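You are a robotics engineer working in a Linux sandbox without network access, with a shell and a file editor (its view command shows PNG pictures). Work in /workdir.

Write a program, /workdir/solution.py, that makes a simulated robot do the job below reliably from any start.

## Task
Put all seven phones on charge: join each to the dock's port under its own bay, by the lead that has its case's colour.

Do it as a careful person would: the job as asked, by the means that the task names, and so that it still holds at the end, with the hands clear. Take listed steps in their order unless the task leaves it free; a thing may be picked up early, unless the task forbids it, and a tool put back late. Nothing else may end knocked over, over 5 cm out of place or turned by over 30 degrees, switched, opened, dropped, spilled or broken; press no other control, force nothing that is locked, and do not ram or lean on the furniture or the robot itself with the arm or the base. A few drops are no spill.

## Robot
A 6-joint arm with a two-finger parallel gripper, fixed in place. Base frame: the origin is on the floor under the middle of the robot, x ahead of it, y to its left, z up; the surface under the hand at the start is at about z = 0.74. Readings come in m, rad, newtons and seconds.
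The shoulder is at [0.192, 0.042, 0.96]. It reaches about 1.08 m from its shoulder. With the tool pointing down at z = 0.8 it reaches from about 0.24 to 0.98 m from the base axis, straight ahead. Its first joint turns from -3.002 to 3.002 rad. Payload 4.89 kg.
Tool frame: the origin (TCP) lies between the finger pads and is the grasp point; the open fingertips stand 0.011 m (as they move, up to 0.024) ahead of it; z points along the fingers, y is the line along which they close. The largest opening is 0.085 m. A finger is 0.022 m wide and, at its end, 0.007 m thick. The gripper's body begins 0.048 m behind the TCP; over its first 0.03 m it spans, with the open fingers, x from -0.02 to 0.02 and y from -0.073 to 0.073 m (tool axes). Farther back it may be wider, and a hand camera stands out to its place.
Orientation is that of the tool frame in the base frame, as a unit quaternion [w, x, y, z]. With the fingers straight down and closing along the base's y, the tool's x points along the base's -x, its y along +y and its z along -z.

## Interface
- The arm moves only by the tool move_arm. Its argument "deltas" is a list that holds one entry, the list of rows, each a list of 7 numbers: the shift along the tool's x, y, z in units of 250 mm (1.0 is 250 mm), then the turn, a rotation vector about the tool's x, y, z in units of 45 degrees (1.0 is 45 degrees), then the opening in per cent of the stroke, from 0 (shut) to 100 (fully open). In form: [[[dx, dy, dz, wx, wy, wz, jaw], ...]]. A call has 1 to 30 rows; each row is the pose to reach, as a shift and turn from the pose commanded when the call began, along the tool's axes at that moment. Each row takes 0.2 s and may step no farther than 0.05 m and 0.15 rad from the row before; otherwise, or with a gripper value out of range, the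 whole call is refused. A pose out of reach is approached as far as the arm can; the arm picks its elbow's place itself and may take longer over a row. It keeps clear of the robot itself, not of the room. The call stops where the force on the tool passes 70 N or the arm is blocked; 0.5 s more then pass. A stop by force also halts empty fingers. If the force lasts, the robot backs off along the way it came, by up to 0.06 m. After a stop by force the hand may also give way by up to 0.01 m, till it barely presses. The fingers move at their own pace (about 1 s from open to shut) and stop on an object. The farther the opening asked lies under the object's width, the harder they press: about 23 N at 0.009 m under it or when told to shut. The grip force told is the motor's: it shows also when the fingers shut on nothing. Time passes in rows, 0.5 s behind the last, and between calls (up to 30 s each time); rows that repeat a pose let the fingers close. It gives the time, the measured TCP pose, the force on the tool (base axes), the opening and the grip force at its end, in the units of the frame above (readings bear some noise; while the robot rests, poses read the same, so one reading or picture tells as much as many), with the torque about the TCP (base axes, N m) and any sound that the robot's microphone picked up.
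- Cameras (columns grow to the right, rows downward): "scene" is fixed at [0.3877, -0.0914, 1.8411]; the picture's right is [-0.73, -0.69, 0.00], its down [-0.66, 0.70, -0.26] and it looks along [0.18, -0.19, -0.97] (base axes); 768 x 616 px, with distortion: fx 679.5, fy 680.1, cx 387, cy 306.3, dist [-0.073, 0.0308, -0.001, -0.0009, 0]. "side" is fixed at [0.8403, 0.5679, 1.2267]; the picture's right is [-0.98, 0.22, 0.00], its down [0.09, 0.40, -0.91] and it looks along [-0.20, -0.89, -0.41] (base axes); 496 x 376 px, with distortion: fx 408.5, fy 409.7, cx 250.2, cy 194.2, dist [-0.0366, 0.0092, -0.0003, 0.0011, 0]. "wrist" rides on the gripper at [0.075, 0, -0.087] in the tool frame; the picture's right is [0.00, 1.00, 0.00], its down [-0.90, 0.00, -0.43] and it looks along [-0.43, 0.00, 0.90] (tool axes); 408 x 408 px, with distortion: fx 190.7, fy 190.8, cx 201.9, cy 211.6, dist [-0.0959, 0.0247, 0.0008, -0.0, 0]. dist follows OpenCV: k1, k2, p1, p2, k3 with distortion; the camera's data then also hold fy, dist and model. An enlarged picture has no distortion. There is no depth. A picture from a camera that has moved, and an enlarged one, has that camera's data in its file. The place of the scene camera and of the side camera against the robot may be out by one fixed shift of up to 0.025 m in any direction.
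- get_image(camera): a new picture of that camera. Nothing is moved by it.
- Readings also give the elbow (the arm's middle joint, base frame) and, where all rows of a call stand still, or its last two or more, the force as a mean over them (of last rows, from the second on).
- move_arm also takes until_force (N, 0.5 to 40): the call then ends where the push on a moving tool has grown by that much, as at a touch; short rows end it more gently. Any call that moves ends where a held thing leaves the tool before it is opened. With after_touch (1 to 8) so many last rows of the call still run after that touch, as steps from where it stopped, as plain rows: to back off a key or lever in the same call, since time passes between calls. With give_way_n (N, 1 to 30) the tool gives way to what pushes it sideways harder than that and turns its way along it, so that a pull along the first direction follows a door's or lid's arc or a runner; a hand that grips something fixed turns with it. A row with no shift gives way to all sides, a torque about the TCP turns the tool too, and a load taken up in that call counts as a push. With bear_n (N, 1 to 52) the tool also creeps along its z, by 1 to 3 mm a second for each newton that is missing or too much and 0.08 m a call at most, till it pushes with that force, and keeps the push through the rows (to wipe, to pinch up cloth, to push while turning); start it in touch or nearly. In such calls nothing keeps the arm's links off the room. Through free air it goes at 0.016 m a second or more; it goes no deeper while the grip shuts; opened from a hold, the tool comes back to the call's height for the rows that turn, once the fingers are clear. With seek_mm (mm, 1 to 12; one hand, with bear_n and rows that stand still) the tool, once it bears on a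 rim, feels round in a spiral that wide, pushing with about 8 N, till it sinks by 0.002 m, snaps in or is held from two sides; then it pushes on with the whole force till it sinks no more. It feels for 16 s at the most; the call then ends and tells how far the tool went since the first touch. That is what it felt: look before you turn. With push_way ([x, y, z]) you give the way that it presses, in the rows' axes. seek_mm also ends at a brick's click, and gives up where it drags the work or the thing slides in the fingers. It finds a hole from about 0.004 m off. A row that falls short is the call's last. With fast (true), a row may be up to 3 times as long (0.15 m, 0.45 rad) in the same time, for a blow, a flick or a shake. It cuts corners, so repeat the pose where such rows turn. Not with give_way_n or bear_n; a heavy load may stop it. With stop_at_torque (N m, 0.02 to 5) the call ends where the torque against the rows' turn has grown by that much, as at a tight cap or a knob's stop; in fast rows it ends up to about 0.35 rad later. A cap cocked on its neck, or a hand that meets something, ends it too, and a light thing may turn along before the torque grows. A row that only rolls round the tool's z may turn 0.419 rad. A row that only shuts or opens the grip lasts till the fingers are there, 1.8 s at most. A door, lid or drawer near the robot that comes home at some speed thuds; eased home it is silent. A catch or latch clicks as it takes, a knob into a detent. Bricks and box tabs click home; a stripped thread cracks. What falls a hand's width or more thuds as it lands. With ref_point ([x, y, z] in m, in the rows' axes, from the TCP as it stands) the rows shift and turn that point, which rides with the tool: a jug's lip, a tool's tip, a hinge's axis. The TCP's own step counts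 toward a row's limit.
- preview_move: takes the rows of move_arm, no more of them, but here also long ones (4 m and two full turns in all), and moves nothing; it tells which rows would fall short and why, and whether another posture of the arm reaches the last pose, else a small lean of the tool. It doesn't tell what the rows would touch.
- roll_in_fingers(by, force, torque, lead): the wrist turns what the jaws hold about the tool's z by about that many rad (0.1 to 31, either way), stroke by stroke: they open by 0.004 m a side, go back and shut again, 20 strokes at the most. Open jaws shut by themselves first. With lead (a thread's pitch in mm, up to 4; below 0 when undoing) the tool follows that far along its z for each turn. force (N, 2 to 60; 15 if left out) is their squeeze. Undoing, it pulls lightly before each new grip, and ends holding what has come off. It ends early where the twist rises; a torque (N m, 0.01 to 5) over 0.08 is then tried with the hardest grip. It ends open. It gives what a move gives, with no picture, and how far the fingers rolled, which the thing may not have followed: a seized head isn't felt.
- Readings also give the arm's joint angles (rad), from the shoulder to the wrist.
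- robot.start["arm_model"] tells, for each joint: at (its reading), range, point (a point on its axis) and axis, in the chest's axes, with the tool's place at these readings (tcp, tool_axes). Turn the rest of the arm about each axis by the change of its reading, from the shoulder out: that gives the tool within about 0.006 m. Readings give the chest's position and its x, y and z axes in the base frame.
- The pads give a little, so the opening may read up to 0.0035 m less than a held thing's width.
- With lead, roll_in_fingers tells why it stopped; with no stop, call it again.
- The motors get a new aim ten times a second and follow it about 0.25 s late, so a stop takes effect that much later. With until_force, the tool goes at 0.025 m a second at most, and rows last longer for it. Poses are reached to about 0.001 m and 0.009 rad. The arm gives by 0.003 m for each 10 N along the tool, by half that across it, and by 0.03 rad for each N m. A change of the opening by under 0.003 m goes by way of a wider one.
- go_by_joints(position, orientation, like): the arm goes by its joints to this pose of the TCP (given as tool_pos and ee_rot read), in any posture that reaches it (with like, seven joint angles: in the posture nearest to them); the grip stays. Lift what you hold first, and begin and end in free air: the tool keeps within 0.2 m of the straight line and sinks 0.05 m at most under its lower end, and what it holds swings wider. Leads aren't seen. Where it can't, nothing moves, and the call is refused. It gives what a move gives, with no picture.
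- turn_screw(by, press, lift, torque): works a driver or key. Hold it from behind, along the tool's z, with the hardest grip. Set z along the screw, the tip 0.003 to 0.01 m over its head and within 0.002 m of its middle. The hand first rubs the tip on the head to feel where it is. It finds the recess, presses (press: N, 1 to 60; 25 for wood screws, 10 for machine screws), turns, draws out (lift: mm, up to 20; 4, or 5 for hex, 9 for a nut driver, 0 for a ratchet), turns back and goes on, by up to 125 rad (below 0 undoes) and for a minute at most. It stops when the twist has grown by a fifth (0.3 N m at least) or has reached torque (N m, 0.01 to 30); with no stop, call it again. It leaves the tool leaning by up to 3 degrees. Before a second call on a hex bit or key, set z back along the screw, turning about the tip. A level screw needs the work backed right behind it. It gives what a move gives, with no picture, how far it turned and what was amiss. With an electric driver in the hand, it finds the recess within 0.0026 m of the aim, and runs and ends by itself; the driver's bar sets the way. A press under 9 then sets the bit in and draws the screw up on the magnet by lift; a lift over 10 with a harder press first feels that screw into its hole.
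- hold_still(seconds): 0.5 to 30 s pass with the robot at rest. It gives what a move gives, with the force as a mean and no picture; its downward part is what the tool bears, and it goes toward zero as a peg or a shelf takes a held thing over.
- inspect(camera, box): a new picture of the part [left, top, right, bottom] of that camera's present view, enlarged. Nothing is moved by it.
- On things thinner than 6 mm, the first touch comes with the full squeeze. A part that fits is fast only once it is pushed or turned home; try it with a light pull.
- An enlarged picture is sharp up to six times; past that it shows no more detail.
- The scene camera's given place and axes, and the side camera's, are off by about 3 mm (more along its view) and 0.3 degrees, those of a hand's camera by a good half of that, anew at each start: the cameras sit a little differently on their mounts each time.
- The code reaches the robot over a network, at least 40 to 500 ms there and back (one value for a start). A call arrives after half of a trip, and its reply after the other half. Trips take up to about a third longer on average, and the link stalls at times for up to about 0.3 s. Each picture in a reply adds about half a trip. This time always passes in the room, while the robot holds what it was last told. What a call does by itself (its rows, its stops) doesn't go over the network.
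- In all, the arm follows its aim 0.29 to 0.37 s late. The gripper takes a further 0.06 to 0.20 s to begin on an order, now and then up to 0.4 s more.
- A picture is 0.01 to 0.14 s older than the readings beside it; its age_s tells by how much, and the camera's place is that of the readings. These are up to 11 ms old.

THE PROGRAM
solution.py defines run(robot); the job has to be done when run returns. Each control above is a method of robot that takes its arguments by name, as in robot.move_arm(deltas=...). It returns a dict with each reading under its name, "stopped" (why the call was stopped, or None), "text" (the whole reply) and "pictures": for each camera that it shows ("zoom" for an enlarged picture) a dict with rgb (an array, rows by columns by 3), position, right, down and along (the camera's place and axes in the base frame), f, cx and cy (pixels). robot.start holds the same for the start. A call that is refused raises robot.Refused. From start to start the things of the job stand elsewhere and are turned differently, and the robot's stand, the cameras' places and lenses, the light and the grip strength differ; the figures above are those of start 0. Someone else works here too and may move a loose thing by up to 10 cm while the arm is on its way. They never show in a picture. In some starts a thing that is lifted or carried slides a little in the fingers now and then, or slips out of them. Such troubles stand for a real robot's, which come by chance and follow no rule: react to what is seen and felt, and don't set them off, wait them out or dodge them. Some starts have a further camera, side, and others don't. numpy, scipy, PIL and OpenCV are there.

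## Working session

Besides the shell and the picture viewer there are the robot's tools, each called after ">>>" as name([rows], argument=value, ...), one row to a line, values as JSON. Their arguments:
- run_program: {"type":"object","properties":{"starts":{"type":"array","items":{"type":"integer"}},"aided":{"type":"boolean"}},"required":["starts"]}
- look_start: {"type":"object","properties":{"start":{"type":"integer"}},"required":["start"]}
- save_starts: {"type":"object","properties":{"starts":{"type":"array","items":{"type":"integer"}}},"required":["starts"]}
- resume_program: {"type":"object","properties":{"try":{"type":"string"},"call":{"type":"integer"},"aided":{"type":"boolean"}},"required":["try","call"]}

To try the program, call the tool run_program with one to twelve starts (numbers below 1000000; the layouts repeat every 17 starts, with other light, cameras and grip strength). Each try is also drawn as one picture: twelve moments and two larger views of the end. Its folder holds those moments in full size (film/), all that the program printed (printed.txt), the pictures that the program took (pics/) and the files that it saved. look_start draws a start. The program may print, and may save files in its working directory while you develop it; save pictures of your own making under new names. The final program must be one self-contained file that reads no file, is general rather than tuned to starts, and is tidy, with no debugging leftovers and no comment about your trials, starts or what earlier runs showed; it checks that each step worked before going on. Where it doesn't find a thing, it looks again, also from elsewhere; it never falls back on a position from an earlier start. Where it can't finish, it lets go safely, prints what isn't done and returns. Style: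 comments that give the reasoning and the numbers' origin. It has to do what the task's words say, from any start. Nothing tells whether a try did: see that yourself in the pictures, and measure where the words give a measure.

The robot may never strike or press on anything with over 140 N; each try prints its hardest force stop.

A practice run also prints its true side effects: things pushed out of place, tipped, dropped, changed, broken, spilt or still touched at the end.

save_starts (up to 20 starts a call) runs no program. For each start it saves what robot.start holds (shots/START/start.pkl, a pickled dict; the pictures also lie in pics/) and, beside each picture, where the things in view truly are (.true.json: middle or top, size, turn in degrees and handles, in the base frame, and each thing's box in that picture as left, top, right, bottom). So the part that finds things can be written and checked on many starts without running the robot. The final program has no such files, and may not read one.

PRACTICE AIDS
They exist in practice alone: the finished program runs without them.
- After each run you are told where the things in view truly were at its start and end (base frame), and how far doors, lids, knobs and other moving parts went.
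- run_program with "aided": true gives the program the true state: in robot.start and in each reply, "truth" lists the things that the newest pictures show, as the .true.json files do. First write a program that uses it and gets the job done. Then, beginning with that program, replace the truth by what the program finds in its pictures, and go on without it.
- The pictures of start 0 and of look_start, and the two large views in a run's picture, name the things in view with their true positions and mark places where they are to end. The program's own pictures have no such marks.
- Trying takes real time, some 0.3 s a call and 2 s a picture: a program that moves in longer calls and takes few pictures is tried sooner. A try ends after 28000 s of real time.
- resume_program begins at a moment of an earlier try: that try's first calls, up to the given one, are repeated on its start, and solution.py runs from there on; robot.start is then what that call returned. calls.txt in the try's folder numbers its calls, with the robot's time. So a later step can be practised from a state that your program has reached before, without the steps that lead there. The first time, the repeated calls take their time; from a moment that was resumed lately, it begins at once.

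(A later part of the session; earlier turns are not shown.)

```bash
cd /workdir && cat src/c_dock.py src/d_leads.py
```

```text
# ---------------------------------------------------------------- ports and sockets

def find_opening(view, dock, middle, outer, inner, shades, reach):
    """Where a framed opening in the dock's front shows: (correlation, pixel), or None.

    outer and inner are the frame's half sizes; shades are of the wall, the frame and the hole.
    """
    step, margin = 0.00015, 0.0017
    count = np.round((np.array(outer) + margin) / step).astype(int)
    y, z = np.meshgrid(*[np.arange(-n, n + 1) * step for n in count], indexing="ij")

    def box(half):
        return np.clip((half[0] - abs(y)) / step + 0.5, 0, 1) * np.clip((half[1] - abs(z)) / step + 0.5, 0, 1)

    wall, rim, hole = shades
    pattern = blur((wall + (rim - wall) * box(outer) + (hole - rim) * box(inner)).astype(np.float32), 2.5)
    extra = int(reach / step)
    y, z = np.meshgrid(*[np.arange(-n - extra, n + extra + 1) * step for n in count], indexing="ij")
    front, seen = view.sample(dock.out(middle + np.stack([0 * y, y, z], -1)), view.rgb.max(-1))
    match = cv2.matchTemplate(front, pattern, cv2.TM_CCOEFF_NORMED)
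    i, j = np.unravel_index(match.argmax(), match.shape)
    whole = seen[i:i + pattern.shape[0], j:j + pattern.shape[1]].all()
    if not whole or min(i, j) == 0 or max(i, j) == 2 * extra or match[i, j] < 0.6:
        return None

    def peak(a, b, c):
        return 0.5 * (a - c) / min(a - 2 * b + c, -1e-9)

    offset = np.array([0, i - extra + peak(*match[i - 1:i + 2, j]), j - extra + peak(*match[i, j - 1:j + 2])])
    return match[i, j], view.project(dock.out(middle + step * offset))


PORT_LOOK = dict(outer=(0.0075, 0.0035), inner=(0.0068, 0.0028), shades=(0.15, 1.0, 0.0))
SOCKET_LOOK = dict(outer=(0.0056, 0.0027), inner=(0.0048, 0.0019), shades=(1.0, 0.7, 0.0))


def fit_dock(views, dock):
    """Dock, sockets and the camera's mounting error that best explain these close views.

    The views look from different sides, so a camera that sits off its given place (by some 2 mm
    and 0.2 degrees) would see the same port in different places. Returns None if too little shows.
    """
    guess, mount = dock, np.zeros(6)
    sockets = np.array([bay_middle(b) + SOCKET_AT for b in range(BAYS)])
    nominal = sockets.copy()

    def unpack(x):
        return (Frame.level(guess.p + x[:3], guess.yaw + x[3]), x[4:10],
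                nominal + x[10:13] + x[13:].reshape(BAYS, 3))

    # known beforehand: the dock's place roughly and its height by touch; its turn; the mount;
    # the phones together; each phone in its bay
    spread = np.r_[0.02, 0.02, 0.0001, 0.05, [0.002] * 3, [0.004] * 3, [0.002] * 3, [0.001, 0.001, 0.0002] * BAYS]
    x = np.zeros(len(spread))
    for reach in (0.011, 0.003):
        sightings = []
        for view in views:
            view.remount(mount)
            for bay in range(BAYS):
                for is_port, place, look in ((True, bay_middle(bay) + PORT_AT, PORT_LOOK),
                                             (False, sockets[bay], SOCKET_LOOK)):
                    uv = view.project(dock.out(place))
                    if (uv > 0).all() and (uv < view.rgb.shape[0]).all():
                        found = find_opening(view, dock, place, reach=reach, **look)
                        if found:
                            sightings.append((view, bay, is_port, found[1]))
        if len(sightings) < 12:
            return None

        def misses(x):
            dock, mount, sockets = unpack(x)
            for view in views:
                view.remount(mount)
            return np.array([view.project(dock.out(bay_middle(bay) + PORT_AT if is_port else sockets[bay])) - uv
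                             for view, bay, is_port, uv in sightings])

        for loss in ("soft_l1", "cauchy"):
            x = least_squares(lambda x: np.r_[misses(x).ravel() / 0.4, x / spread], x,
                              x_scale=spread, loss=loss, f_scale=2.0).x
        dock, mount, sockets = unpack(x)
    good = np.linalg.norm(misses(x), axis=1) < 1.5
    note('fit', len(good), good.sum(), np.sqrt((misses(x)[good] ** 2).mean()).round(2), mount * 1000, (sockets - nominal).mean(0) * 1000)  #DBG
    # Both end bays must show: otherwise the fit could be a whole bay off.
    seen = {bay for (_, bay, is_port, _), ok in zip(sightings, good) if ok and not is_port}
    if good.sum() < 12 or not {0, BAYS - 1} <= seen:
        return None
    return dock, mount, sockets


# ---------------------------------------------------------------- leads on the table

class Kind:
    """A plug's sizes, measured in enlarged pictures; places are from the body's middle."""

    def __init__(self, name, length, width, height, metal, metal_width):
        self.name, self.length, self.width, self.height = name, length, width, height
        self.metal, self.metal_width = metal, metal_width
        self.tip = length / 2 + metal
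        self.grip = length / 2 - 0.0055 - PAD_HALF      # the fingers stay 5.5 mm short of the dock


WIDE = Kind("wide", 0.0245, 0.016, 0.008, 0.008, 0.012)
SMALL = Kind("small", 0.022, 0.012, 0.007, 0.006, 0.0083)
CABLE_RADIUS = 0.0018
LEAD_LENGTH = 0.38      # cable and both bodies
TRACE_STEP = 0.004
TABLE, HIDDEN = -1, -2  # labels in a map; a lead has the number of its bay


def table_colour(colours):
    """The bare table is the commonest colour on it; it gives the light's cast and strength."""
    colours = colours.reshape(-1, 3)
    for share in (60, 80):
        off = np.linalg.norm(colours - np.median(colours, 0), axis=1)
        colours = colours[off <= np.percentile(off, share)]
    return np.maximum(np.median(colours, 0), 1)


def chroma(ratio):
    """Hue and its strength as a complex number, from a colour divided by the table's."""
    return ratio @ np.exp(2j * np.pi / 3 * np.arange(3)).astype(np.complex64)


def case_colours(view, dock):
    """Each phone's case against the table's colour, read along the rim's front and sides."""
    table, seen = view.sample(dock.out(grid(span(-0.2, -0.04, 0.004), span(-0.3, 0.3, 0.004), 0)))
    table = table_colour(table[seen])
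    inset = PHONE_HALF - PHONE_RIM / 2
    rim = np.vstack([grid([SOCKET_AT[0] + PHONE_RIM / 2], span(-0.025, 0.025, 0.001), DOCK_HEIGHT)[0],
                     grid(span(0.015, 0.05, 0.001), [-inset, inset], DOCK_HEIGHT).reshape(-1, 3)])
    # the rim is only two pixels wide here, so it is sought where the outline is brightest
    offsets = grid(span(-0.006, 0.006, 0.001), span(-0.006, 0.006, 0.001), 0).reshape(-1, 1, 3)
    outlines = [view.sample(dock.out(rim + offsets + bay_middle(bay)))[0] for bay in range(BAYS)]
    return np.array([np.median(colours[colours.max(-1).mean(1).argmax()], 0) for colours in outlines]) / table


def behind_dock(eye, points):
    """Which points the dock hides from an eye, all in the dock's frame."""
    low, high = np.array([-0.005, -DOCK_HALF - 0.003, -1]), np.array([DOCK_DEPTH, DOCK_HALF + 0.003, DOCK_HEIGHT + 0.002])
    way = eye - points + 1e-9
    a, b = (low - points) / way, (high - points) / way
    return np.maximum(np.minimum(a, b).max(-1), 0) < np.maximum(a, b).min(-1)


class Map:
    """A level plane in the dock's frame, seen from above: which lead shows where, and how fully."""

    def __init__(self, low, high, step, height=0.005):
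        self.low, self.step = np.array(low[:2], float), step
        self.points = grid(span(low[0], high[0], step), span(low[1], high[1], step), height)
        shape = self.points.shape[:2]
        self.label, self.cover = np.full(shape, HIDDEN), np.zeros(shape, np.float32)
        self.shade = np.zeros(shape, np.float32)

    def add(self, view, dock, cases, edge, band=(-np.inf, np.inf)):
        """Take in what a picture shows of this band of y. edge is the x of the table's edge."""
        part = np.s_[:, slice(*np.searchsorted(self.points[0, :, 1], band))]
        points = self.points[part]
        rgb, seen = view.sample(dock.out(points))
        seen &= ~behind_dock(dock.into(view.camera.p), points)
        down = view.camera.into(dock.out(points))
        seen &= down[..., 1] < 0.13 * down[..., 2]       # lower down are the fingers
        on_table = seen & (points[..., 0] > edge)
        if on_table.sum() < 100:
            return
        ratio = rgb / table_colour(rgb[on_table][::7])
        hue, case_hue = chroma(ratio), chroma(cases)
        # Shadows and the table's grain: the median over 6 cm, which no plug fills.
        coarse = max(1, int(0.004 / self.step))
        bare = on_table & (points[..., 0] > edge + 0.004) & (abs(hue) < 0.2)
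        unknown = ndimage.binary_dilation(~bare[::coarse, ::coarse])        # with the cables' shadows
        nearest = ndimage.distance_transform_edt(unknown, return_distances=False, return_indices=True)
        level = ratio.mean(-1)[::coarse, ::coarse][tuple(nearest)]
        level = cv2.medianBlur(np.clip(level * 100, 0, 255).astype(np.uint8), 15) / np.float32(100)
        level = np.maximum(cv2.resize(level, seen.shape[::-1]), 0.75)
        bright = ratio.mean(-1) / level
        # A coloured lead is known by its hue, which shade and blurred edges leave alone;
        # a case with no hue to speak of is known by being brighter than the table.
        plain = abs(case_hue) < 0.2 * cases.mean(-1)
        apart = abs(np.angle(hue[..., None] * case_hue.conj()))
        apart[..., plain] = np.pi
        label = apart.argmin(-1)

        def narrow(amount):
            """Drop what is broader than a plug, or past the edge than a cable: glare, or the floor."""
            amount = np.maximum(amount * seen, 0).astype(np.float32)
            return np.where(on_table, *[cv2.morphologyEx(amount, cv2.MORPH_TOPHAT, np.ones((n, n), np.uint8))
                                        for n in (int(0.03 / self.step) | 1, int(0.008 / self.step) | 1)])

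        cover = narrow(abs(hue) / level) / abs(case_hue)[label] * (apart.min(-1) < 0.6)
        for bay in np.flatnonzero(plain):
            pale = narrow(bright - 1) / (cases[bay].mean() - 1) * (abs(hue) < 0.28 * ratio.mean(-1))
            label[pale > cover] = bay
            cover = np.maximum(cover, pale)
        label[cover < 0.4] = TABLE
        self.label[part][seen], self.cover[part][seen] = label[seen], np.minimum(cover, 1)[seen]
        self.shade[part][seen] = np.log(ratio.mean(-1) + 0.1)[seen]

    def front_edge(self):
        """The x of the table's edge: the sharpest change of shade that runs all along the dock."""
        xs, shade = self.points[:, 0, 0], blur(self.shade, 1)
        seen = ndimage.binary_erosion(self.label != HIDDEN, iterations=3)
        change = np.ma.median(np.ma.array(abs(np.gradient(shade, axis=0)), mask=~seen), axis=1).filled(0)
        return xs[(change * (xs < -0.2) * (seen.sum(1) > 100)).argmax()]

    def at(self, image, points, order=1, outside=0.0):
        index = (np.asarray(points)[..., :2] - self.low) / self.step
        return ndimage.map_coordinates(image, np.moveaxis(index, -1, 0), order=order, cval=outside)

    def evidence(self, bay):
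        """1 where this lead shows, -1 on bare table, and about 0 where it may lie hidden."""
        own = np.where(self.label == bay, np.clip(4 * self.cover - 1.8, -0.2, 1), -0.3)
        return np.where(self.label == TABLE, -1.0, own).astype(np.float32)


class Plug:
    """A plug lying on the table; frame is at its body's middle, x toward the tip."""

    def __init__(self, bay, kind, place, yaw, score):
        self.bay, self.kind, self.score = bay, kind, score
        self.frame = Frame.level([place[0], place[1], kind.height / 2], yaw)


def plug_pattern(kind, step):
    """Points round a plug and weights that sum to 1 where the evidence is as a plug would give."""
    x, y = [a.ravel() for a in np.meshgrid(span(-0.026, 0.018, step), span(-0.013, 0.013, step))]
    outside = np.maximum(abs(x) - kind.length / 2, abs(y) - kind.width / 2 - 0.0002)
    tail = x < -kind.length / 2
    # the metal mirrors whatever is near, so it counts for little either way
    metal = (x > 0) & (abs(y) < kind.metal_width / 2)
    weights = (0.4 * share(outside < 0) + 0.2 * share(tail & (abs(y) < CABLE_RADIUS))
               - 0.3 * share((outside > 0) & (outside < 0.004) & ~metal & ~(tail & (abs(y) < 0.003)))
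               - 0.1 * share((outside > 0) & (outside < 0.006) & metal))
    used = weights != 0
    return np.stack([x, y], -1)[used], weights[used]


def share(mask):
    return mask / mask.sum()


def find_plugs(table, bay, kind, allowed=None):
    """The places where a plug of this kind and colour fits best, the best first."""
    evidence = blur(table.evidence(bay), 0.0005 / table.step)
    solid = blur((table.label == bay).astype(np.float32), 0.004 / table.step) > 0.5
    if allowed is not None:
        solid &= allowed
    stride = max(1, round(0.002 / table.step))
    middles = table.points[::stride, ::stride][solid[::stride, ::stride]][:, :2]
    if not len(middles):
        return []

    def scores(pattern, places, yaw):
        points, weights = pattern
        return table.at(evidence, places[..., None, :] + points @ turn(yaw * UP)[:2, :2].T, outside=-0.3) @ weights

    rough, fine = plug_pattern(kind, 0.002), plug_pattern(kind, 0.0005)
    yaws = np.radians(np.arange(0, 360, 12))
    table_of_scores = np.array([scores(rough, middles, yaw) for yaw in yaws])
    plugs = []
    while len(plugs) < 3 and table_of_scores.max() > 0.3:
        a, k = np.unravel_index(table_of_scores.argmax(), table_of_scores.shape)
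        first = np.r_[middles[k], yaws[a]]
        fit = minimize(lambda q: -scores(fine, q[:2], q[2]), first, method="Nelder-Mead", options=dict(
            initial_simplex=first + np.vstack([np.zeros(3), np.diag([0.001, 0.001, 0.08])]), xatol=1e-3, fatol=2e-4))
        plugs.append(Plug(bay, kind, fit.x[:2], fit.x[2], -fit.fun))
        table_of_scores[:, np.linalg.norm(middles - middles[k], axis=1) < 0.011] = -1
    return sorted(plugs, key=lambda plug: -plug.score)


def trace_cable(table, evidence, start, yaw, behind=None):
    """Follow a lead from a point, also across places where others hide it: (score, points)."""
    bends = np.radians(span(-24, 24, 6))     # the tightest loops have a radius of 1 cm
    paths = np.array(start, float)[None, None] if behind is None else behind[None]
    first = paths.shape[1]
    yaws, sums = np.array([yaw]), np.zeros(1)
    best = (0.0, paths[0])
    for count in range(first, int(1.08 * LEAD_LENGTH / TRACE_STEP)):
        new_yaws = (yaws[:, None] + bends).ravel()
        parent = np.repeat(np.arange(len(yaws)), len(bends))
        ends = paths[parent, -1] + TRACE_STEP * np.stack([np.cos(new_yaws), np.sin(new_yaws)], -1)
        gain = table.at(evidence, ends, outside=-0.3) - 2.5 * np.tile(bends, len(yaws)) ** 2
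        if count > 10:      # never back along the part already followed
            gain -= 1.1 * (abs(paths[parent, :-10] - ends[:, None]).max(-1).min(1) < 0.0025)
        new_sums = sums[parent] + gain
        order = np.argsort(-new_sums)
        # keep the best of each cluster of like endings, so that real alternatives survive
        cells = np.round(ends[order] / 0.001) @ [1e6, 1e3] + np.round(new_yaws[order] / 0.2)
        kept = order[np.sort(np.unique(cells, return_index=True)[1])[:30]]
        paths = np.concatenate([paths[parent[kept]], ends[kept, None]], 1)
        yaws, sums = new_yaws[kept], new_sums[kept]
        if sums[0] > best[0]:
            best = (sums[0], paths[0])
        if sums[0] < best[0] - 9:
            break
    return best


class Lead:
    """A lead as the map shows it: its path from plug to plug, a point every millimetre."""

    def __init__(self, table, bay, points):
        self.bay = bay
        along = np.arange(len(points)) * TRACE_STEP
        fine = span(0, along[-1], 0.001)
        self.path = ndimage.gaussian_filter1d(np.stack([np.interp(fine, along, c) for c in points.T], -1),
                                              2, axis=0, mode="nearest")
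        self.whole = abs(along[-1] - LEAD_LENGTH) < 0.03
        self.labels = table.at(table.label, self.path, order=0, outside=HIDDEN)
        # the end that shows more colour is the wide plug; the path is to start there
        filled = blur((table.label == bay).astype(np.float32), 0.006 / table.step)
        if table.at(filled, self.path[:20]).max() < table.at(filled, self.path[-20:]).max():
            self.path, self.labels = self.path[::-1], self.labels[::-1]

    def end(self, kind):
        """Roughly where this plug lies."""
        path = self.path if kind is WIDE else self.path[::-1]
        way = path[8] - path[min(45, len(path) - 1)]
        return Plug(self.bay, kind, path[11], np.arctan2(way[1], way[0]), 0.0)

    @property
    def sides(self):
        """The range of y that it takes up."""
        return self.path[:, 1].min(), self.path[:, 1].max()

    def under(self, other):
        """Over how many millimetres the other lead hides this one."""
        return int(((cdist(self.path, other.path).min(1) < 0.004) & (self.labels == other.bay)).sum())

    def standing(self):
        """Where its bend may stand on edge: (place, heading of the cable) for each such spot.

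        From above such a bend is a hairpin; it ends the trace, or shows under half its width.
        """
        middle = len(self.path) // 2
        if not self.whole:
            return [(self.path[i], self.yaw_at(i)) for i in (min(20, middle), max(len(self.path) - 21, middle))]
        widths = np.linalg.norm(self.path[middle - 65:middle + 16] - self.path[middle - 15:middle + 66], axis=1)
        i = middle - 65 + widths.argmin()
        return [((self.path[i] + self.path[i + 50]) / 2, self.yaw_at(i))] if widths.min() < 0.019 else []

    def yaw_at(self, i):
        way = self.path[min(i + 8, len(self.path) - 1)] - self.path[max(i - 8, 0)]
        return np.arctan2(way[1], way[0])

    def centred(self, i):
        """The middle of the curved piece that the finger pads would cover at this point."""
        return (self.path[i] + self.path[[max(i - 11, 0), min(i + 11, len(self.path) - 1)]].mean(0)) / 2


def find_lead(table, bay, edge):
    """The longest cable of this colour, followed both ways from places where it shows well."""
    own = (table.label == bay).astype(np.float32)
    evidence = blur(table.evidence(bay), 0.0008 / table.step)
    # a cable fills about a third of the wider blur; plugs and glare fill more, specks less
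    wide = blur(own, 0.004 / table.step)
    seeds = table.points[(evidence > 0.6) & (wide > 0.25) & (wide < 0.5) & (table.points[..., 0] > edge + 0.02)][:, :2]
    yaws = np.radians(np.arange(0, 180, 6))
    lines = span(-0.012, 0.012, 0.002)[:, None, None] * np.stack([np.cos(yaws), np.sin(yaws)], -1)
    seeds = seeds[::max(1, len(seeds) // 300)]
    straight = table.at(evidence, seeds[:, None, None] + lines).mean(1)
    best = (8.0, None)
    for _ in range(4):
        if not len(seeds) or straight.max() < 0.5:
            break
        k, a = np.unravel_index(straight.argmax(), straight.shape)
        score, half = trace_cable(table, evidence, seeds[k], yaws[a])
        more, path = trace_cable(table, evidence, None, yaws[a] + np.pi, half[::-1])
        score += more + 15 * sum(table.at(wide, end).max() > 0.6 for end in (path[:6], path[-6:]))
        if score > best[0]:
            best = (score, path)
        straight[np.linalg.norm(seeds[:, None] - path, axis=-1).min(1) < 0.012] = -1
    return None if best[1] is None else Lead(table, bay, best[1])


def stands_out(top, bay, kind, mouth):
    """By how much a plug at this opening falls short of being home; None if there is no plug.

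    top is a map of the plane of the plug's upper face. Only the body's back half is matched,
    since the dock may hide its front.
    """
    points, weights = plug_pattern(kind, 0.0005)
    back = points[:, 0] < 0.003
    offsets = grid(span(-0.011, 0.004, 0.0002), span(-0.002, 0.002, 0.0004), 0)[..., :2]
    places = mouth[:2] - [kind.length / 2, 0] + offsets[:, :, None] + points[back]
    scores = top.at(blur(top.evidence(bay), 0.0005 / top.step), places) @ weights[back] / abs(weights[back]).sum()
    best = np.unravel_index(scores.argmax(), scores.shape)
    note('  seat', bay, kind.name, round(scores.max(), 2), offsets[best] * 1000)  #DBG
    # a seated plug scores about 0.9, and its body lies 1.3 mm into the opening's frame
    return 0.0013 - offsets[best][0] if scores.max() > 0.55 else None
```

```bash
cd /workdir && sed -n 1,300p src/e_job.py
```

```text
# ---------------------------------------------------------------- the job

FAST, CARRY, FEEL = 0.22, 0.10, 0.025   # m/s; until_force allows no more than the last
TRAVEL = 0.135          # TCP above the table: fingertips 4 cm over the phones and seated leads
GRIP_TILT = np.radians(5)               # keeps the gripper's body off the dock's front
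PINCH_OPENING = 0.013   # round a cable, and narrow enough to fit into the bend
SPARE_OPENING = 0.009   # round a plug
MAP_LOW, MAP_HIGH = (-0.36, -0.76), (0.10, 0.48)
HANG_X = -0.047         # a lead laid down from here has its plugs some 7 cm before the dock
LANE_RIGHT, LANE_LEFT = 0.065, 0.060    # a laid-out lead with room for the fingers, from its middle
PARKING = (-0.66, 0.39)                 # the table runs on past both ends of the dock
HOME = 0.002            # a plug that stands out by more hasn't snapped in


def lane(bay):
    """y of the middle of a lead that lies ready for this bay.

    Seating the wide plug shoves the small one some 2 cm to the left; from here it then lies
    midway between its own wide plug and that of the bay before.
    """
    return bay_middle(bay)[1] + PORT_AT[1] - 0.010


class Job:
    """Works from left to right, one bay at a time.

    A seated lead can't be moved, and its loop would pin down whatever lay under it. So each bay's
    lane is cleared first, its lead is laid out straight in it, and only then plugged in.
    """

    def __init__(self, robot):
        self.arm = Arm(robot)
        self.dock = self.sockets = self.cases = None
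        self.edge = MAP_LOW[0]
        self.map = Map(MAP_LOW, MAP_HIGH, 0.001)
        self.leads = {}                             # the loose leads, by bay
        self.seated = [{} for _ in range(BAYS)]     # how far each plug in an opening stands out
        self.missed = [[] for _ in range(BAYS)]     # where the fingers have just missed each cable
        self.brushed = set()                        # leads brushed flat since they were last lifted

    # ---- getting about

    def travel(self, pose, opening=None):
        """Go to a pose by way of the travelling height. Returns whether the hand got there."""
        arm = self.arm

        def raised(frame):
            return frame.shifted(max(0.0, self.dock.p[2] + TRAVEL - frame.p[2]) * UP)

        legs = [(leg, FAST) for leg in (raised(arm.aim), raised(pose), pose)]
        stopped = arm.move(*legs, opening=opening)
        if stopped == OUT_OF_REACH and arm.aim.p[2] > self.dock.p[2] + TRAVEL - 0.01:
            # the joints' way may sink 5 cm under its lower end
            stopped = (arm.move((arm.aim.shifted(0.05 * UP), FAST)) not in (None, OUT_OF_REACH)
                       or arm.go_by_joints(raised(pose).shifted(0.05 * UP)) or arm.move((pose, FAST)))
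        return not stopped

    def go_look(self, place, yaw, tilt, points=None, opening=None):
        """A picture from a place and toward a heading, of these points; all in the dock's frame."""
        pose = self.arm.viewpoint(self.dock.out(place), self.dock.yaw + yaw, tilt)
        if pose is None or not self.travel(pose, opening):
            return None
        return self.arm.look(None if points is None else self.dock.out(points))

    def descend(self, pose, opening):
        """Feel down to a pose, from above all that stands here. Returns whether nothing was in the way."""
        if not self.travel(Frame([*pose.p[:2], self.dock.p[2] + TRAVEL - 0.035], pose.R), opening):
            return False
        self.arm.move((pose.shifted(0.010 * UP), FEEL), (pose.shifted(-0.002 * UP), 0.008), until_force=3)
        note('  down', pose.R.T @ (self.arm.pose.p - pose.p) * 1000)  #DBG
        return self.arm.pose.p[2] < pose.p[2] + 0.002       # a cable under a finger is 3.6 mm

    def let_go(self, opening):
        """Open just enough, and rise clear of what was held."""
        self.arm.move(opening=opening, rest=3)
        self.arm.move((self.arm.aim.shifted(0.02 * UP - 0.003 * self.dock.R[:, 0]), 0.04))

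    def hand_fits(self, tips, yaw, opening):
        """Whether the hand, with its tips on the table here, stays off the dock and the seated plugs.

        The fingers' linkage widens upward: by 13 mm a side at the ports' height, 31 mm at the sockets'.
        """
        parts = [(grid([0.0], span(-DOCK_HALF, DOCK_HALF, 0.005), 0), 0.036),
                 (grid(span(0, DOCK_DEPTH, 0.005), [-DOCK_HALF - 0.02, DOCK_HALF + 0.02], 0), 0.036)]
        for bay, plugs in enumerate(self.seated):
            parts += [(grid(span(-0.035, 0, 0.005), [self.mouth(bay, kind)[1]], 0),
                       kind.width / 2 + (0.013 if kind is WIDE else 0.031)) for kind in plugs]
        hand = Frame.level([*tips[:2], 0], yaw)
        return not any((abs(hand.into(points)[..., :2]) < [0.02, opening / 2 + side]).all(-1).any()
                       for points, side in parts)

    # ---- the dock

    def dock_guesses(self):
        """Where the fixed cameras put the dock (the arm may hide it), then places around the hand."""
        start = self.arm.robot.start
        for camera in ("scene", "side"):
            if camera in start["pictures"]:
                yield find_dock(View(start["pictures"][camera]))[1]
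        bearing = np.arctan2(start["tool_pos"][1], start["tool_pos"][0])
        for by in (0, -0.6, 0.6, -1.2, 1.2):
            yield Frame.level(0.65 * heading(bearing + by) + TABLE_GUESS * UP, bearing + by)

    def locate_dock(self):
        """Find the dock with the wrist camera, the second time from right in front of it."""
        for self.dock in self.dock_guesses():
            for again in (False, True):
                view = self.go_look([-0.10, 0, 0.38], 0, 0)
                if view is None:
                    break
                score, self.dock = find_dock(view, self.dock if again else None, CLEAR_ROWS + 10)
                note('dock', round(score, 2), self.dock.p * 1000, round(np.degrees(self.dock.yaw), 1))  #DBG
                if score < 0.5:     # the dock scores over 0.7, other things under 0.45
                    break
            else:
                self.cases = case_colours(view, self.dock)
                return True
        return False

    def touch_table(self):
        """Measure the table's height with the fingertips, on a bare spot."""
        arm, table = self.arm, self.map
        room = ndimage.distance_transform_edt(table.label == TABLE) * table.step
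        x, y = table.points[..., 0], table.points[..., 1]
        room[(x < -0.2) | (x > -0.06)] = 0
        best = (np.minimum(room, 0.035) - 0.01 * abs(y)).argmax()
        spot = self.dock.out(table.points.reshape(-1, 3)[best] * [1, 1, 0])
        pose = Frame(spot + tip_height(GRIP_TILT) * UP, hand_axes(self.dock.yaw, GRIP_TILT))
        touched = (self.travel(pose.shifted(0.03 * UP), WIDE.width)
                   and arm.move((pose.shifted(-0.02 * UP), 0.008), until_force=3))
        if touched:
            self.dock.p[2] = arm.pose.p[2] - tip_height(GRIP_TILT)
        note('table', self.dock.p[2] * 1000, room.ravel()[best], 'edge', self.edge)  #DBG
        return bool(touched)

    def measure_dock(self, aside):
        """Find ports and sockets to a few tenths of a millimetre, in five close views of the front."""
        views = []
        for y, yaw, tilt in [(-0.235, 0.5, 0.55), (-0.15, -0.5, 0.35), (-0.015, 0.0, 0.8),
                             (0.12, 0.55, 0.35), (0.205, -0.5, 0.55)]:
            sight = hand_axes(yaw + aside, tilt + 0.42)[:, 2]     # the camera looks 0.42 rad past the fingers
            views.append(self.go_look([0, y, 0.04] - 0.22 * sight, yaw + aside, tilt,
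                                      [[0, y + a, b] for a in (-0.085, 0.085) for b in (0.01, 0.07)], FULL_OPENING))
        fit = fit_dock([view for view in views if view], self.dock)
        if fit:
            self.dock, self.arm.mount, self.sockets = fit
        note('dock', self.dock.p * 1000, np.degrees(self.dock.yaw))  #DBG
        return bool(fit)

    def learn_dock(self):
        for aside in (0.0, 0.2, -0.2):
            if self.locate_dock():
                self.photograph(-0.15, 0.15)
                self.edge = self.map.front_edge()
                if self.touch_table() and self.measure_dock(aside):
                    return True
        return False

    def mouth(self, bay, kind):
        return bay_middle(bay) + PORT_AT if kind is WIDE else self.sockets[bay]

    def check(self, bay):
        """See from straight above which plugs sit in this bay's openings, and how deep."""
        middle = bay_middle(bay) + [-0.025, PORT_AT[1] / 2, 0]
        view = self.go_look(middle + 0.24 * UP, 0, GRIP_TILT, middle + grid([-0.05, 0.03], [-0.045, 0.045], 0.05))
        for kind in (WIDE, SMALL) if view else ():
            mouth = self.mouth(bay, kind)
            top = Map(mouth - [0.07, 0.03, 0], mouth + [0, 0.03, 0], 0.0003, mouth[2] + kind.height / 2)
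            top.add(view, self.dock, self.cases, self.edge)
            self.seated[bay][kind] = stands_out(top, bay, kind, mouth)
            if self.seated[bay][kind] is None:
                del self.seated[bay][kind]
            else:
                self.leads.pop(bay, None)

    def home(self, bay, kinds=(WIDE, SMALL)):
        return all(self.seated[bay].get(kind, np.inf) < HOME for kind in kinds)

    # ---- knowing where the leads are

    def photograph(self, low, high, x=-0.14):
        """Renew the map between these values of y, in strips of at most 0.32 m."""
        borders = np.linspace(low, high, int(np.ceil((high - low) / 0.32)) + 1)
        strips = list(zip(borders[:-1], borders[1:]))
        if self.dock.into(self.arm.aim.p)[1] > (low + high) / 2:
            strips.reverse()
        for y in np.mean(strips, axis=1):
            band = np.array([y - 0.161, y + 0.161])
            view = self.go_look([x, y, 0.38], 0, -0.12, grid([-0.34, 0.03], band, 0))
            if view:
                self.map.add(view, self.dock, self.cases, self.edge, band)

    def survey(self, *ranges, x=-0.14):
        """Look at these ranges of y, or at the whole table, and trace the leads there anew."""
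        ranges = [np.clip([low - 0.05, high + 0.05], MAP_LOW[1], MAP_HIGH[1])
                  for low, high in ranges or [(MAP_LOW[1], MAP_HIGH[1])]]
        if np.ptp(ranges) <= 0.32 * len(ranges):
            ranges = [(np.min(ranges), np.max(ranges))]
        for low, high in ranges:
            self.photograph(low, high, x)
        for bay in range(BAYS):
            lead = self.leads.pop(bay, None)
            if self.seated[bay]:
                continue
            if not lead or any(lead.sides[1] > low - 0.1 and lead.sides[0] < high + 0.1 for low, high in ranges):
                lead = find_lead(self.map, bay, self.edge)
            if lead:
                self.leads[bay] = lead
        keep(self.map, [l.end(k) for l in self.leads.values() for k in (WIDE, SMALL)], [l.path for l in self.leads.values()])  #DBG

    def close_up(self, place, yaw, tilt):
        """A fine map of the 12 cm round a place, seen from above it with the hand turned to yaw."""
        place = np.array([*place[:2], 0.0])
        view = self.go_look(place + 0.2 * UP, yaw, tilt, place + grid([-0.06, 0.06], [-0.06, 0.06], 0))
        near = Map(place - 0.06, place + 0.06, 0.0004)
        if view:
            near.add(view, self.dock, self.cases, self.edge)
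        return near

    def in_lane(self, y, lead):
        """The other loose leads that would lie under this one or its fingers, were it laid out at y."""
        return [other for other in self.leads.values() if other is not lead
                and ((other.path[:, 1] > y - LANE_RIGHT) & (other.path[:, 1] < y + LANE_LEFT)
                     & (other.path[:, 0] > -0.27)).any()]

    def on_top(self, lead):
        return [other for other in self.leads.values()
                if other is not lead and lead.under(other) > max(1, other.under(lead))]

    def ready(self, lead, relaid):
        """Whether it lies so that short, straight moves seat it and its loop stays in its lane.

        A kink stays however often the lead is laid anew, so the limits widen each time.
        """
        wide, small, y = lead.end(WIDE).frame, lead.end(SMALL).frame, lane(lead.bay)
        slack = 0.015 * relaid
        return (lead.whole and y - 0.055 - slack < lead.sides[0] and lead.sides[1] < y + 0.05 + slack / 2
                and small.p[1] > y + 0.02 - slack / 3 and small.p[1] - wide.p[1] > 0.035
                and all(-0.12 - slack < plug.p[0] < -0.07 + slack and abs(plug.yaw) < 0.45 + 15 * slack
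                        for plug in (wide, small)))

    # ---- moving a whole lead

    def grips(self, lead):
        """Hand poses that take this cable alone, the nearest to its middle first: (index, pose)."""
        table, middle, costs = self.map, len(lead.path) // 2, {}
        shown = (table.label >= 0) & (abs(table.points[..., :2] - lead.path[middle]).max(-1) < 0.13)
        shown &= table.points[..., 0] > self.edge + 0.002
        things, own = table.points[shown], table.label[shown] == lead.bay
        for i in range(middle % 3, len(lead.path), 3):
            if abs(i - middle) <= min(100, middle - 10):
                x, y, _ = Frame.level([*lead.centred(i), 0], lead.yaw_at(i)).into(things).T
                # square millimetres of anything but this piece of cable under or between the fingers
                crowd = ((abs(x) < PAD_HALF + 0.001) & (abs(y) < 0.016) & ~(own & (abs(y) < 0.006))).sum()
                missed = sum(np.linalg.norm(lead.path[i] - place) < 0.011 for place in self.missed[lead.bay])
                costs[i] = abs(i - middle) + crowd + 60 * missed
        for i in sorted(costs, key=costs.get):
            place = np.array([*lead.centred(i), tip_height(0)])
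            if not self.hand_fits(place, lead.yaw_at(i), PINCH_OPENING):
                continue
            # Either way round grips alike; take the one that keeps the wrist off its stop,
            # both here and laid down, when the cable runs from right to left through the fingers.
            for half_turn in sorted((0, np.pi), key=lambda half_turn: max(
                    abs(wrist_turn(self.dock.out(place), self.dock.yaw + yaw + half_turn))
                    for yaw in (lead.yaw_at(i), np.pi / 2))):
                if self.arm.reaches(self.dock * Frame(place, hand_axes(lead.yaw_at(i) + half_turn))):
                    yield i, half_turn

    def pinch(self, lead, i, yaw):
        """Take the cable at this point of its path. Returns whether just one cable is held."""
        arm, near = self.arm, self.close_up(lead.path[i], yaw, 0)
        shifts = grid(span(-0.012, 0.012, 0.0006), span(-0.012, 0.012, 0.0006), 0).reshape(-1, 3)[:, :2]
        fits = near.at(blur(near.evidence(lead.bay), 2.5), lead.path[max(i - 24, 0):i + 25] + shifts[:, None]).mean(1)
        best = (fits - 10 * np.linalg.norm(shifts, axis=1)).argmax()      # a straight piece fits all along itself
        note('  cable', i - len(lead.path) // 2, fits[best].round(2), shifts[best] * 1000)  #DBG
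        if fits[best] < 0:
            return False
        grip = Frame([*(lead.centred(i) + shifts[best]), tip_height(0)], hand_axes(yaw))
        if not self.descend(self.dock * grip, PINCH_OPENING):
            return False
        arm.move(opening=0, rest=3)
        note('  pinch', arm.gap)  #DBG
        return 0.001 < arm.gap < 0.005

    def laying_path(self, y, hang, yaw):
        """From hanging with its tips at the table to lying flat: the hand swings round the tips.

        A lead laid on this arc stays straight, and its plugs tip over onto their flat sides.
        The arc ends 4 cm up: lower down, the twist in the pinched bend spreads the plugs apart.
        """
        # past the dock's ends there is room to keep farther from the table's edge
        x = HANG_X + (0.035 if abs(y) > DOCK_HALF + 0.09 else 0)
        run = min(hang, x - self.edge - 0.02)
        return [self.dock * Frame([x - run * np.cos(a), y, tip_height(0) + 0.003 + hang * np.sin(a)], hand_axes(yaw))
                for a in np.radians(span(12, 90, 6.5))[::-1]]

    def places_for(self, lead, bay):
        """Where this lead may be laid while that bay is worked on, the best first."""
```

```bash
cd /workdir && sed -n 300,570p src/e_job.py; cat dev/lg.py dev/sh.py dev/mp.py dev/sub.py
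```

```text
        """Where this lead may be laid while that bay is worked on, the best first."""
        if lead.bay == bay and not self.in_lane(lane(bay), lead):
            return [lane(bay)]
        waiting = [b for b in range(BAYS) if not self.seated[b] and b != lead.bay]

        def covers(y, b):
            return -LANE_RIGHT - 0.06 < y - lane(b) < LANE_LEFT + 0.06

        def cost(y):
            """About how many further moves this place would cause."""
            return (sum(0.6 + (other.bay < lead.bay) for other in self.in_lane(y, lead))
                    + any(covers(y, b) for b in waiting if b < lead.bay) + 0.5 * abs(y - lane(lead.bay)))

        taken = [bay] + [b for b in range(BAYS) if self.seated[b]]
        return sorted((y for y in span(*PARKING, 0.01) if not any(covers(y, b) for b in taken)), key=cost)

    def brush(self, lead):
        """Lay a standing bend flat, by passing the shut fingers over it and down beyond it."""
        arm = self.arm
        for place, yaw in lead.standing():
            yaw = wrap(2 * yaw) / 2
            across = np.array([*place, tip_height(0)]) + np.outer([-0.035, 0.02, 0.055], heading(yaw + np.pi / 2))
            # the loop stands at least 35 mm high; a lying plug is 8 mm
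            path = [self.dock * Frame(point + up * UP, hand_axes(yaw)) for point, up in zip(across, (0.026, 0.022, 0.01))]
            note('BRUSH', lead.bay, place * 1000, round(np.degrees(yaw)), len(lead.path))  #DBG
            if (all(self.hand_fits(point, yaw, 0) for point in across) and all(map(arm.reaches, path))
                    and self.descend(path[0], PINCH_OPENING / 2)):
                arm.move(*[(pose, FEEL) for pose in path[1:]], until_force=5)
        self.brushed.add(lead.bay)
        self.survey(lead.sides)

    def relay(self, lead, bay):
        """Lift a lead by its bend and lay it down pointing at the dock, wide plug on the right."""
        arm, dock = self.arm, self.dock
        i, half_turn = next(self.grips(lead), (None, None))
        if i is None:
            return self.survey()
        # the longer side hangs lowest; the metal adds 8 mm
        hang = (max(i, len(lead.path) - i) if lead.whole else 1000 * LEAD_LENGTH - min(i, len(lead.path) - i))
        hang = 0.001 * hang + 0.007
        clear = 0.03 * UP
        for y in self.places_for(lead, bay):
            laying = self.laying_path(y, hang, np.pi / 2 + half_turn)
            if arm.reaches(laying[0].shifted(clear)) and arm.reaches(laying[-1]):
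                break
        note('RELAY', lead.bay, 'for', bay, 'from', lead.path[i] * 1000, 'to', round(y * 1000), 'under', [o.bay for o in self.on_top(lead)], len(lead.path), half_turn > 0)  #DBG
        if not self.pinch(lead, i, lead.yaw_at(i) + half_turn):
            self.missed[lead.bay].append(lead.path[i])
            self.let_go(PINCH_OPENING)
            return self.survey()
        self.missed[lead.bay] = []
        self.brushed.discard(lead.bay)
        # Rising on an arc toward the plugs peels the lead off the table without dragging it
        # through the others; the arc ends well short of the dock.
        start, ends = arm.aim, lead.path[[0, -1]].mean(0)
        over = dock.out([min(ends[0], -0.10), ends[1], tip_height(0) + hang])
        top = arm.nearest(Frame(over + clear, start.R)) or start.shifted(hang * UP + clear)
        way = top.p - start.p
        arc = [start.shifted(way * [1 - np.cos(a), 1 - np.cos(a), np.sin(a)]) for a in np.radians(span(4, 90, 8.6))]
        before = laying[0].shifted(clear - 0.05 * dock.R[:, 0])
        stopped = (arm.move((arc[0], 0.04), *[(pose, CARRY) for pose in arc[1:]])
                   or arm.move((before, CARRY), (laying[0].shifted(clear), 0.07), rest=3)
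                   or arm.move(*[(pose, 0.07) for pose in laying]))
        if stopped and arm.gap > 0.001:
            self.lower()
        self.let_go(PINCH_OPENING)
        if stopped:
            return self.survey()
        self.survey((y - 0.05, y + 0.05), lead.sides)
        if lead.bay in self.leads:  #DBG
            l = self.leads[lead.bay]  #DBG
            note('  laid', *[(np.r_[(l.end(k).frame.p[:2] - [0, y]) * 1000, np.degrees(l.end(k).frame.yaw)]).round() for k in (WIDE, SMALL)], len(l.path), ((np.array(l.sides) - y) * 1000).round())  #DBG

    def lower(self):
        """Bring what is held down to the free table, so that it needn't be dropped."""
        arm = self.arm
        place = self.dock.into(arm.aim.p)
        place = self.dock.out([np.clip(place[0] - place[2], self.edge + 0.03, -0.09), place[1], 0.045])
        arm.move((Frame(place, arm.aim.R), FEEL), until_force=5)

    def lay_out(self, bay, afresh):
        """Get this bay's lead lying ready in a clear lane. Returns the lead, or None."""
        moved = [0] * BAYS
        for _ in range(16):
            for x in (-0.14, -0.05, -0.22):     # something may hide it from one side
                if bay not in self.leads:
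                    self.survey(x=x)
            lead = self.leads.get(bay)
            if lead is None or moved[bay] > 4:
                return None
            needed = self.in_lane(lane(bay), lead)
            if not needed and self.ready(lead, moved[bay]) and (moved[bay] or not afresh):
                return lead
            needed = needed or [lead]
            for one in needed:
                needed += [other for other in self.on_top(one) if other not in needed]
            one = min(needed, key=lambda one: 2 * len(self.on_top(one)) + moved[one.bay] + 0.5 * (one is lead))
            if one.standing() and one.bay not in self.brushed:
                self.brush(one)
            else:
                moved[one.bay] += 1
                self.relay(one, bay)
        return None

    # ---- one plug

    def find_plug(self, guess):
        """The plug near this place, if it lies flat and the fingers have room; else None."""
        kind = guess.kind
        near = self.close_up(guess.frame.p, np.clip(guess.frame.yaw, -0.5, 0.5), GRIP_TILT)
        allowed = np.linalg.norm((near.points - guess.frame.p)[..., :2], axis=-1) < 0.045
        for plug in find_plugs(near, guess.bay, kind, allowed):
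            there = np.linalg.norm((near.points - plug.frame.p)[..., :2], axis=-1) < 0.006
            rivals = find_plugs(near, guess.bay, SMALL if kind is WIDE else WIDE, there)
            side = kind.width / 2 + span(0.002, 0.013, 0.001)
            landing = plug.frame.out(grid(kind.grip + span(-0.012, 0.012, 0.001), np.r_[side, -side], 0))
            crowd = (near.at(near.label, landing, order=0) >= 0).mean()
            note('  plug', round(plug.score, 2), [round(r.score, 2) for r in rivals], plug.frame.p[:2] * 1000, round(np.degrees(plug.frame.yaw)), round(crowd, 3))  #DBG
            # a flat plug scores about 0.9; a cable across a finger's place fills 7 % of it
            if (plug.score > max([0.76] + [rival.score for rival in rivals]) and crowd < 0.03
                    and abs(wrap(plug.frame.yaw)) < 1.2
                    and self.hand_fits(plug.frame.out([kind.grip, 0, 0]), plug.frame.yaw, kind.width + SPARE_OPENING)):
                return plug
        return None

    def grasp(self, bay, kind, frame):
        """Take the plug whose body is at this frame. Returns that frame in the tool's, or None."""
        arm, plug = self.arm, self.dock * frame
        seat = self.dock * self.plug_at(bay, kind, kind.metal + 0.005)
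        for tilt in GRIP_TILT + np.radians([0, 5, 10, 15]):      # leaning outward adds reach
            tips = np.array([kind.grip - FINGER_TIP * np.sin(tilt), 0, tip_height(tilt) - kind.height / 2])
            grip = Frame(tips, hand_axes(0, tilt))
            if all(arm.reaches(pose) for pose in (plug * grip, seat * grip, (seat * grip).shifted(0.08 * UP))):
                break
        if not self.descend(plug * grip, kind.width + SPARE_OPENING):
            return None
        arm.move(opening=0, rest=4)
        note('  grip', arm.gap, round(np.degrees(tilt)))  #DBG
        if abs(arm.gap - kind.width) > 0.0015:
            return None
        # the fingers centre and align the plug between them
        return Frame(arm.pose.into(plug.p) * [1, 0, 1], grip.R.T)

    def plug_at(self, bay, kind, depth):
        """A plug's frame when its tip is this deep in its opening."""
        return Frame.level(self.mouth(bay, kind) + [depth - kind.tip, 0, 0], 0)

    def insert(self, bay, kind, held):
        """Bring the held plug to its opening and push it home. Returns whether it went in."""
        arm, inward = self.arm, self.dock.R[:, 0]

        def at(depth):
            return self.dock * self.plug_at(bay, kind, depth) * held.inverse()

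        def went_in():
            note('  push', self.dock.R.T @ (arm.pose.p - at(0).p) * 1000, self.dock.R.T @ arm.force, arm.heard, arm.gap)  #DBG
            return "snap" in arm.heard or (arm.pose.p - at(0).p) @ inward > kind.metal - 0.001

        ahead = at(-0.02)
        way = (ahead.p - arm.aim.p) * [1, 1, 0]
        # up first, so that the cable lifts off instead of sweeping the other plug round
        if arm.move((arm.aim.shifted(0.01 * UP), 0.03), (ahead.shifted(0.004 * UP - 0.6 * way), 0.06),
                    (ahead, 0.05), (at(-0.008), 0.01)) or arm.gap < kind.width - 0.003:
            return False
        arm.move((at(kind.metal + 0.005), 0.005), until_force=14)       # it snaps in at about 10 N
        if went_in():
            return True
        if arm.gap < kind.width - 0.003:
            return False
        self.look_in_hand()  #DBG
        arm.move(rest=3, bear_n=16, seek_mm=4, push_way=(arm.aim.R.T @ inward).tolist())
        return went_in()

    def look_in_hand(self):  #DBG
        return self.arm.look(self.arm.pose.out(grid([-0.036, 0.022], [-0.02, 0.02], 0.02)))  #DBG

    def put_back(self, kind, held, place):
        """Draw the held plug straight back from the dock and set it down at this place."""
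        arm = self.arm
        lying = self.dock * Frame.level([place[0], place[1], kind.height / 2], 0) * held.inverse()
        back = np.clip((arm.aim.p - lying.p) @ self.dock.R[:, 0], 0, 0.025)
        arm.move((arm.aim.shifted(-back * self.dock.R[:, 0]), 0.01))
        arm.move((lying.shifted(0.012 * UP), FEEL), (lying, 0.008), until_force=5)

    def plug_in(self, guess):
        """Seat the plug that lies about here. Returns whether it is seen to be home."""
        bay, kind = guess.bay, guess.kind
        for _ in range(2):
            note('PLUG', bay, kind.name, guess.frame.p[:2] * 1000)  #DBG
            plug = self.find_plug(guess)
            if plug is None:
                return False
            held = self.grasp(bay, kind, plug.frame)
            if held and not self.insert(bay, kind, held) and self.arm.gap > 0.002:
                self.put_back(kind, held, plug.frame.p)
            self.let_go(kind.width + SPARE_OPENING)
            if held:
                self.check(bay)
                if kind in self.seated[bay]:
                    break
        return self.home(bay, [kind])

    def unplug(self, bay):
        """Undo a half-done bay; the small plug goes first, as it stands in the hand's way to the wide one."""
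        for kind, aside in ((SMALL, 0.03), (WIDE, -0.03)):
            if kind in self.seated[bay] and (kind is SMALL or SMALL not in self.seated[bay]):
                note('UNPLUG', bay, kind.name)  #DBG
                held = self.grasp(bay, kind, self.plug_at(bay, kind, kind.metal - self.seated[bay][kind]))
                if held:
                    self.put_back(kind, held, [-0.085, lane(bay) + aside])
                self.let_go(kind.width + SPARE_OPENING)
                self.check(bay)

    # ---- all of it

    def charge(self, bay):
        """Connect one phone, starting over from a freshly laid lead if a step goes wrong."""
        for attempt in range(4):
            if STATE['calls'] > 620: return  #DBG
            if self.home(bay):
                return
            self.unplug(bay)
            if self.seated[bay]:
                continue
            if attempt or bay not in self.leads:
                self.survey()
            lead = self.lay_out(bay, afresh=attempt > 0)
            if lead is None:
                return
            wide, small = lead.end(WIDE), lead.end(SMALL)
            # the cable hands about a third of the wide plug's way on to the small one
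            small.frame.p += [-0.35 * wide.frame.p[0], 0.018, 0]
            if self.plug_in(wide):
                self.plug_in(small)

    def run(self):
        """Returns what isn't done."""
        if not self.learn_dock():
            return ["the dock wasn't found, so no phone is connected"]
        for _ in range(3):
            if STATE['calls'] > 620: break  #DBG
            self.survey()
            for bay in range(BAYS):
                self.charge(bay)
            # later work may have pulled an earlier plug
            note('FINAL')  #DBG
            for bay in reversed(range(BAYS)):
                self.check(bay)
            if all(self.home(bay) for bay in range(BAYS)):
                break
        return [f"phone {bay + 1} from the left isn't connected" for bay in range(BAYS) if not self.home(bay)]

    def withdraw(self):
        arm = self.arm
        if arm.opening == 0:
            self.lower()
            self.let_go(arm.gap + SPARE_OPENING)
        arm.move((arm.aim.shifted(max(0.0, TABLE_GUESS + 0.25 - arm.aim.p[2]) * UP), CARRY))


def run(robot):
    job = Job(robot)
    import time; t0 = time.time()  #DBG
    try:
        undone = job.run()
    except robot.Refused as refusal:
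        undone = [f"the robot refused a move ({refusal}), and the job is unfinished"]
    job.withdraw()
    print("Not done: " + "; ".join(undone) if undone else "All seven phones are connected.")
    print(round(time.time() - t0), round(time.process_time()), STATE)  #DBG
#!/usr/bin/env python3
# condensed log: lg.py run [from to]
import sys,re
r=sys.argv[1]; a,b=(int(sys.argv[2]),int(sys.argv[3])) if len(sys.argv)>2 else (0,10**6)
out=''
for l in open(f'/workdir/runs/{r}/log.txt'):
    m=re.match(r'\[(\d+)\]',l)
    if m and not a<=int(m.group(1))<=b: continue
    l=l.rstrip().replace('np.float64','').replace('array','')
    l=re.sub(r'; the commanded pose[^|\[]*','',l).replace('stopped in row ','r')
    l=re.sub(r'-?\d+\.\d{5,}',lambda m:'%.2f'%float(m.group()),l)
    l=re.sub(r'\[[-\d. ]+\]',lambda m:m.group() if re.fullmatch(r'\[\d+\]',m.group()) else '['+' '.join(('%.1f'%float(x)).rstrip('0').rstrip('.') if abs(float(x))<20 else '%.0f'%float(x) for x in m.group()[1:-1].split())+']',l)
    l=re.sub(r'\s+',' ',l)
    if re.search('PLUG|RELAY|FINAL',l): out+='\n'
    else: l=re.sub(r'^\[\d+\] ','',l)
    if l.startswith("down") and abs(float(l.strip("]").split()[-1]))<1.5: continue
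    if l.startswith("seat") and " -0." in l.split("[")[0]: continue
    if l.startswith("seat"): l=re.sub(r" \S+\]","]",l)
    if l.startswith("push") and "snap" in l: l="snap"
    out+=l.replace('seat ','s').replace('wide','W').replace('small','S')+'|'
print(out)
#!/usr/bin/env python3
# usage: sh.py cols size run:call,call+n run:call ...
import sys; sys.path[:0]=['/workdir/dev']
from util import *
cols,size=int(sys.argv[1]),int(sys.argv[2]); ims=[];lb=[]
for a in sys.argv[3:]:
    r,cs=a.split(':'); B=bycall(r); ns=np.array(list(B))
    for c in cs.split(','):
        n=1
        if '+' in c: c,n=c.split('+'); n=int(n)
        k=int(np.argmax(ns>=int(c))) if (ns>=int(c)).any() else len(ns)-1
        for j in range(k,min(k+n,len(ns))):
            ims.append(cv2.imread(B[ns[j]])[:,:,::-1]); lb.append(f'{r.split("start")[1]}:{ns[j]}')
sheet(ims,'s',cols,(size,size),lb)
#!/usr/bin/env python3
# mp.py cols run:call[:y0:y1] ...  newest map at or before that call
import sys,glob,cv2,numpy as np; sys.path[:0]=['/workdir/dev']
from util import sheet
ims=[];lb=[]
for a in sys.argv[2:]:
    r,cs,*ys=a.split(':'); fs={int(f[-8:-4].strip('_')):f for f in glob.glob(f'/workdir/runs/{r}/map_*.png')}
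    for c in cs.split(','):
        k=max(n for n in fs if n<=int(c)); im=cv2.imread(fs[k])[60:,:,::-1]
        if ys: im=im[:,480-int(ys[1]):480-int(ys[0])]
        ims.append(im); lb.append(f'{r[4:]}:{k}')
sheet(ims,'s',int(sys.argv[1]),None,lb)
def sub(fn, a, b):
    fn='/workdir/src/'+fn
    s=open(fn).read(); assert s.count(a)==1,(fn,a,s.count(a)); open(fn,'w').write(s.replace(a,b))
```

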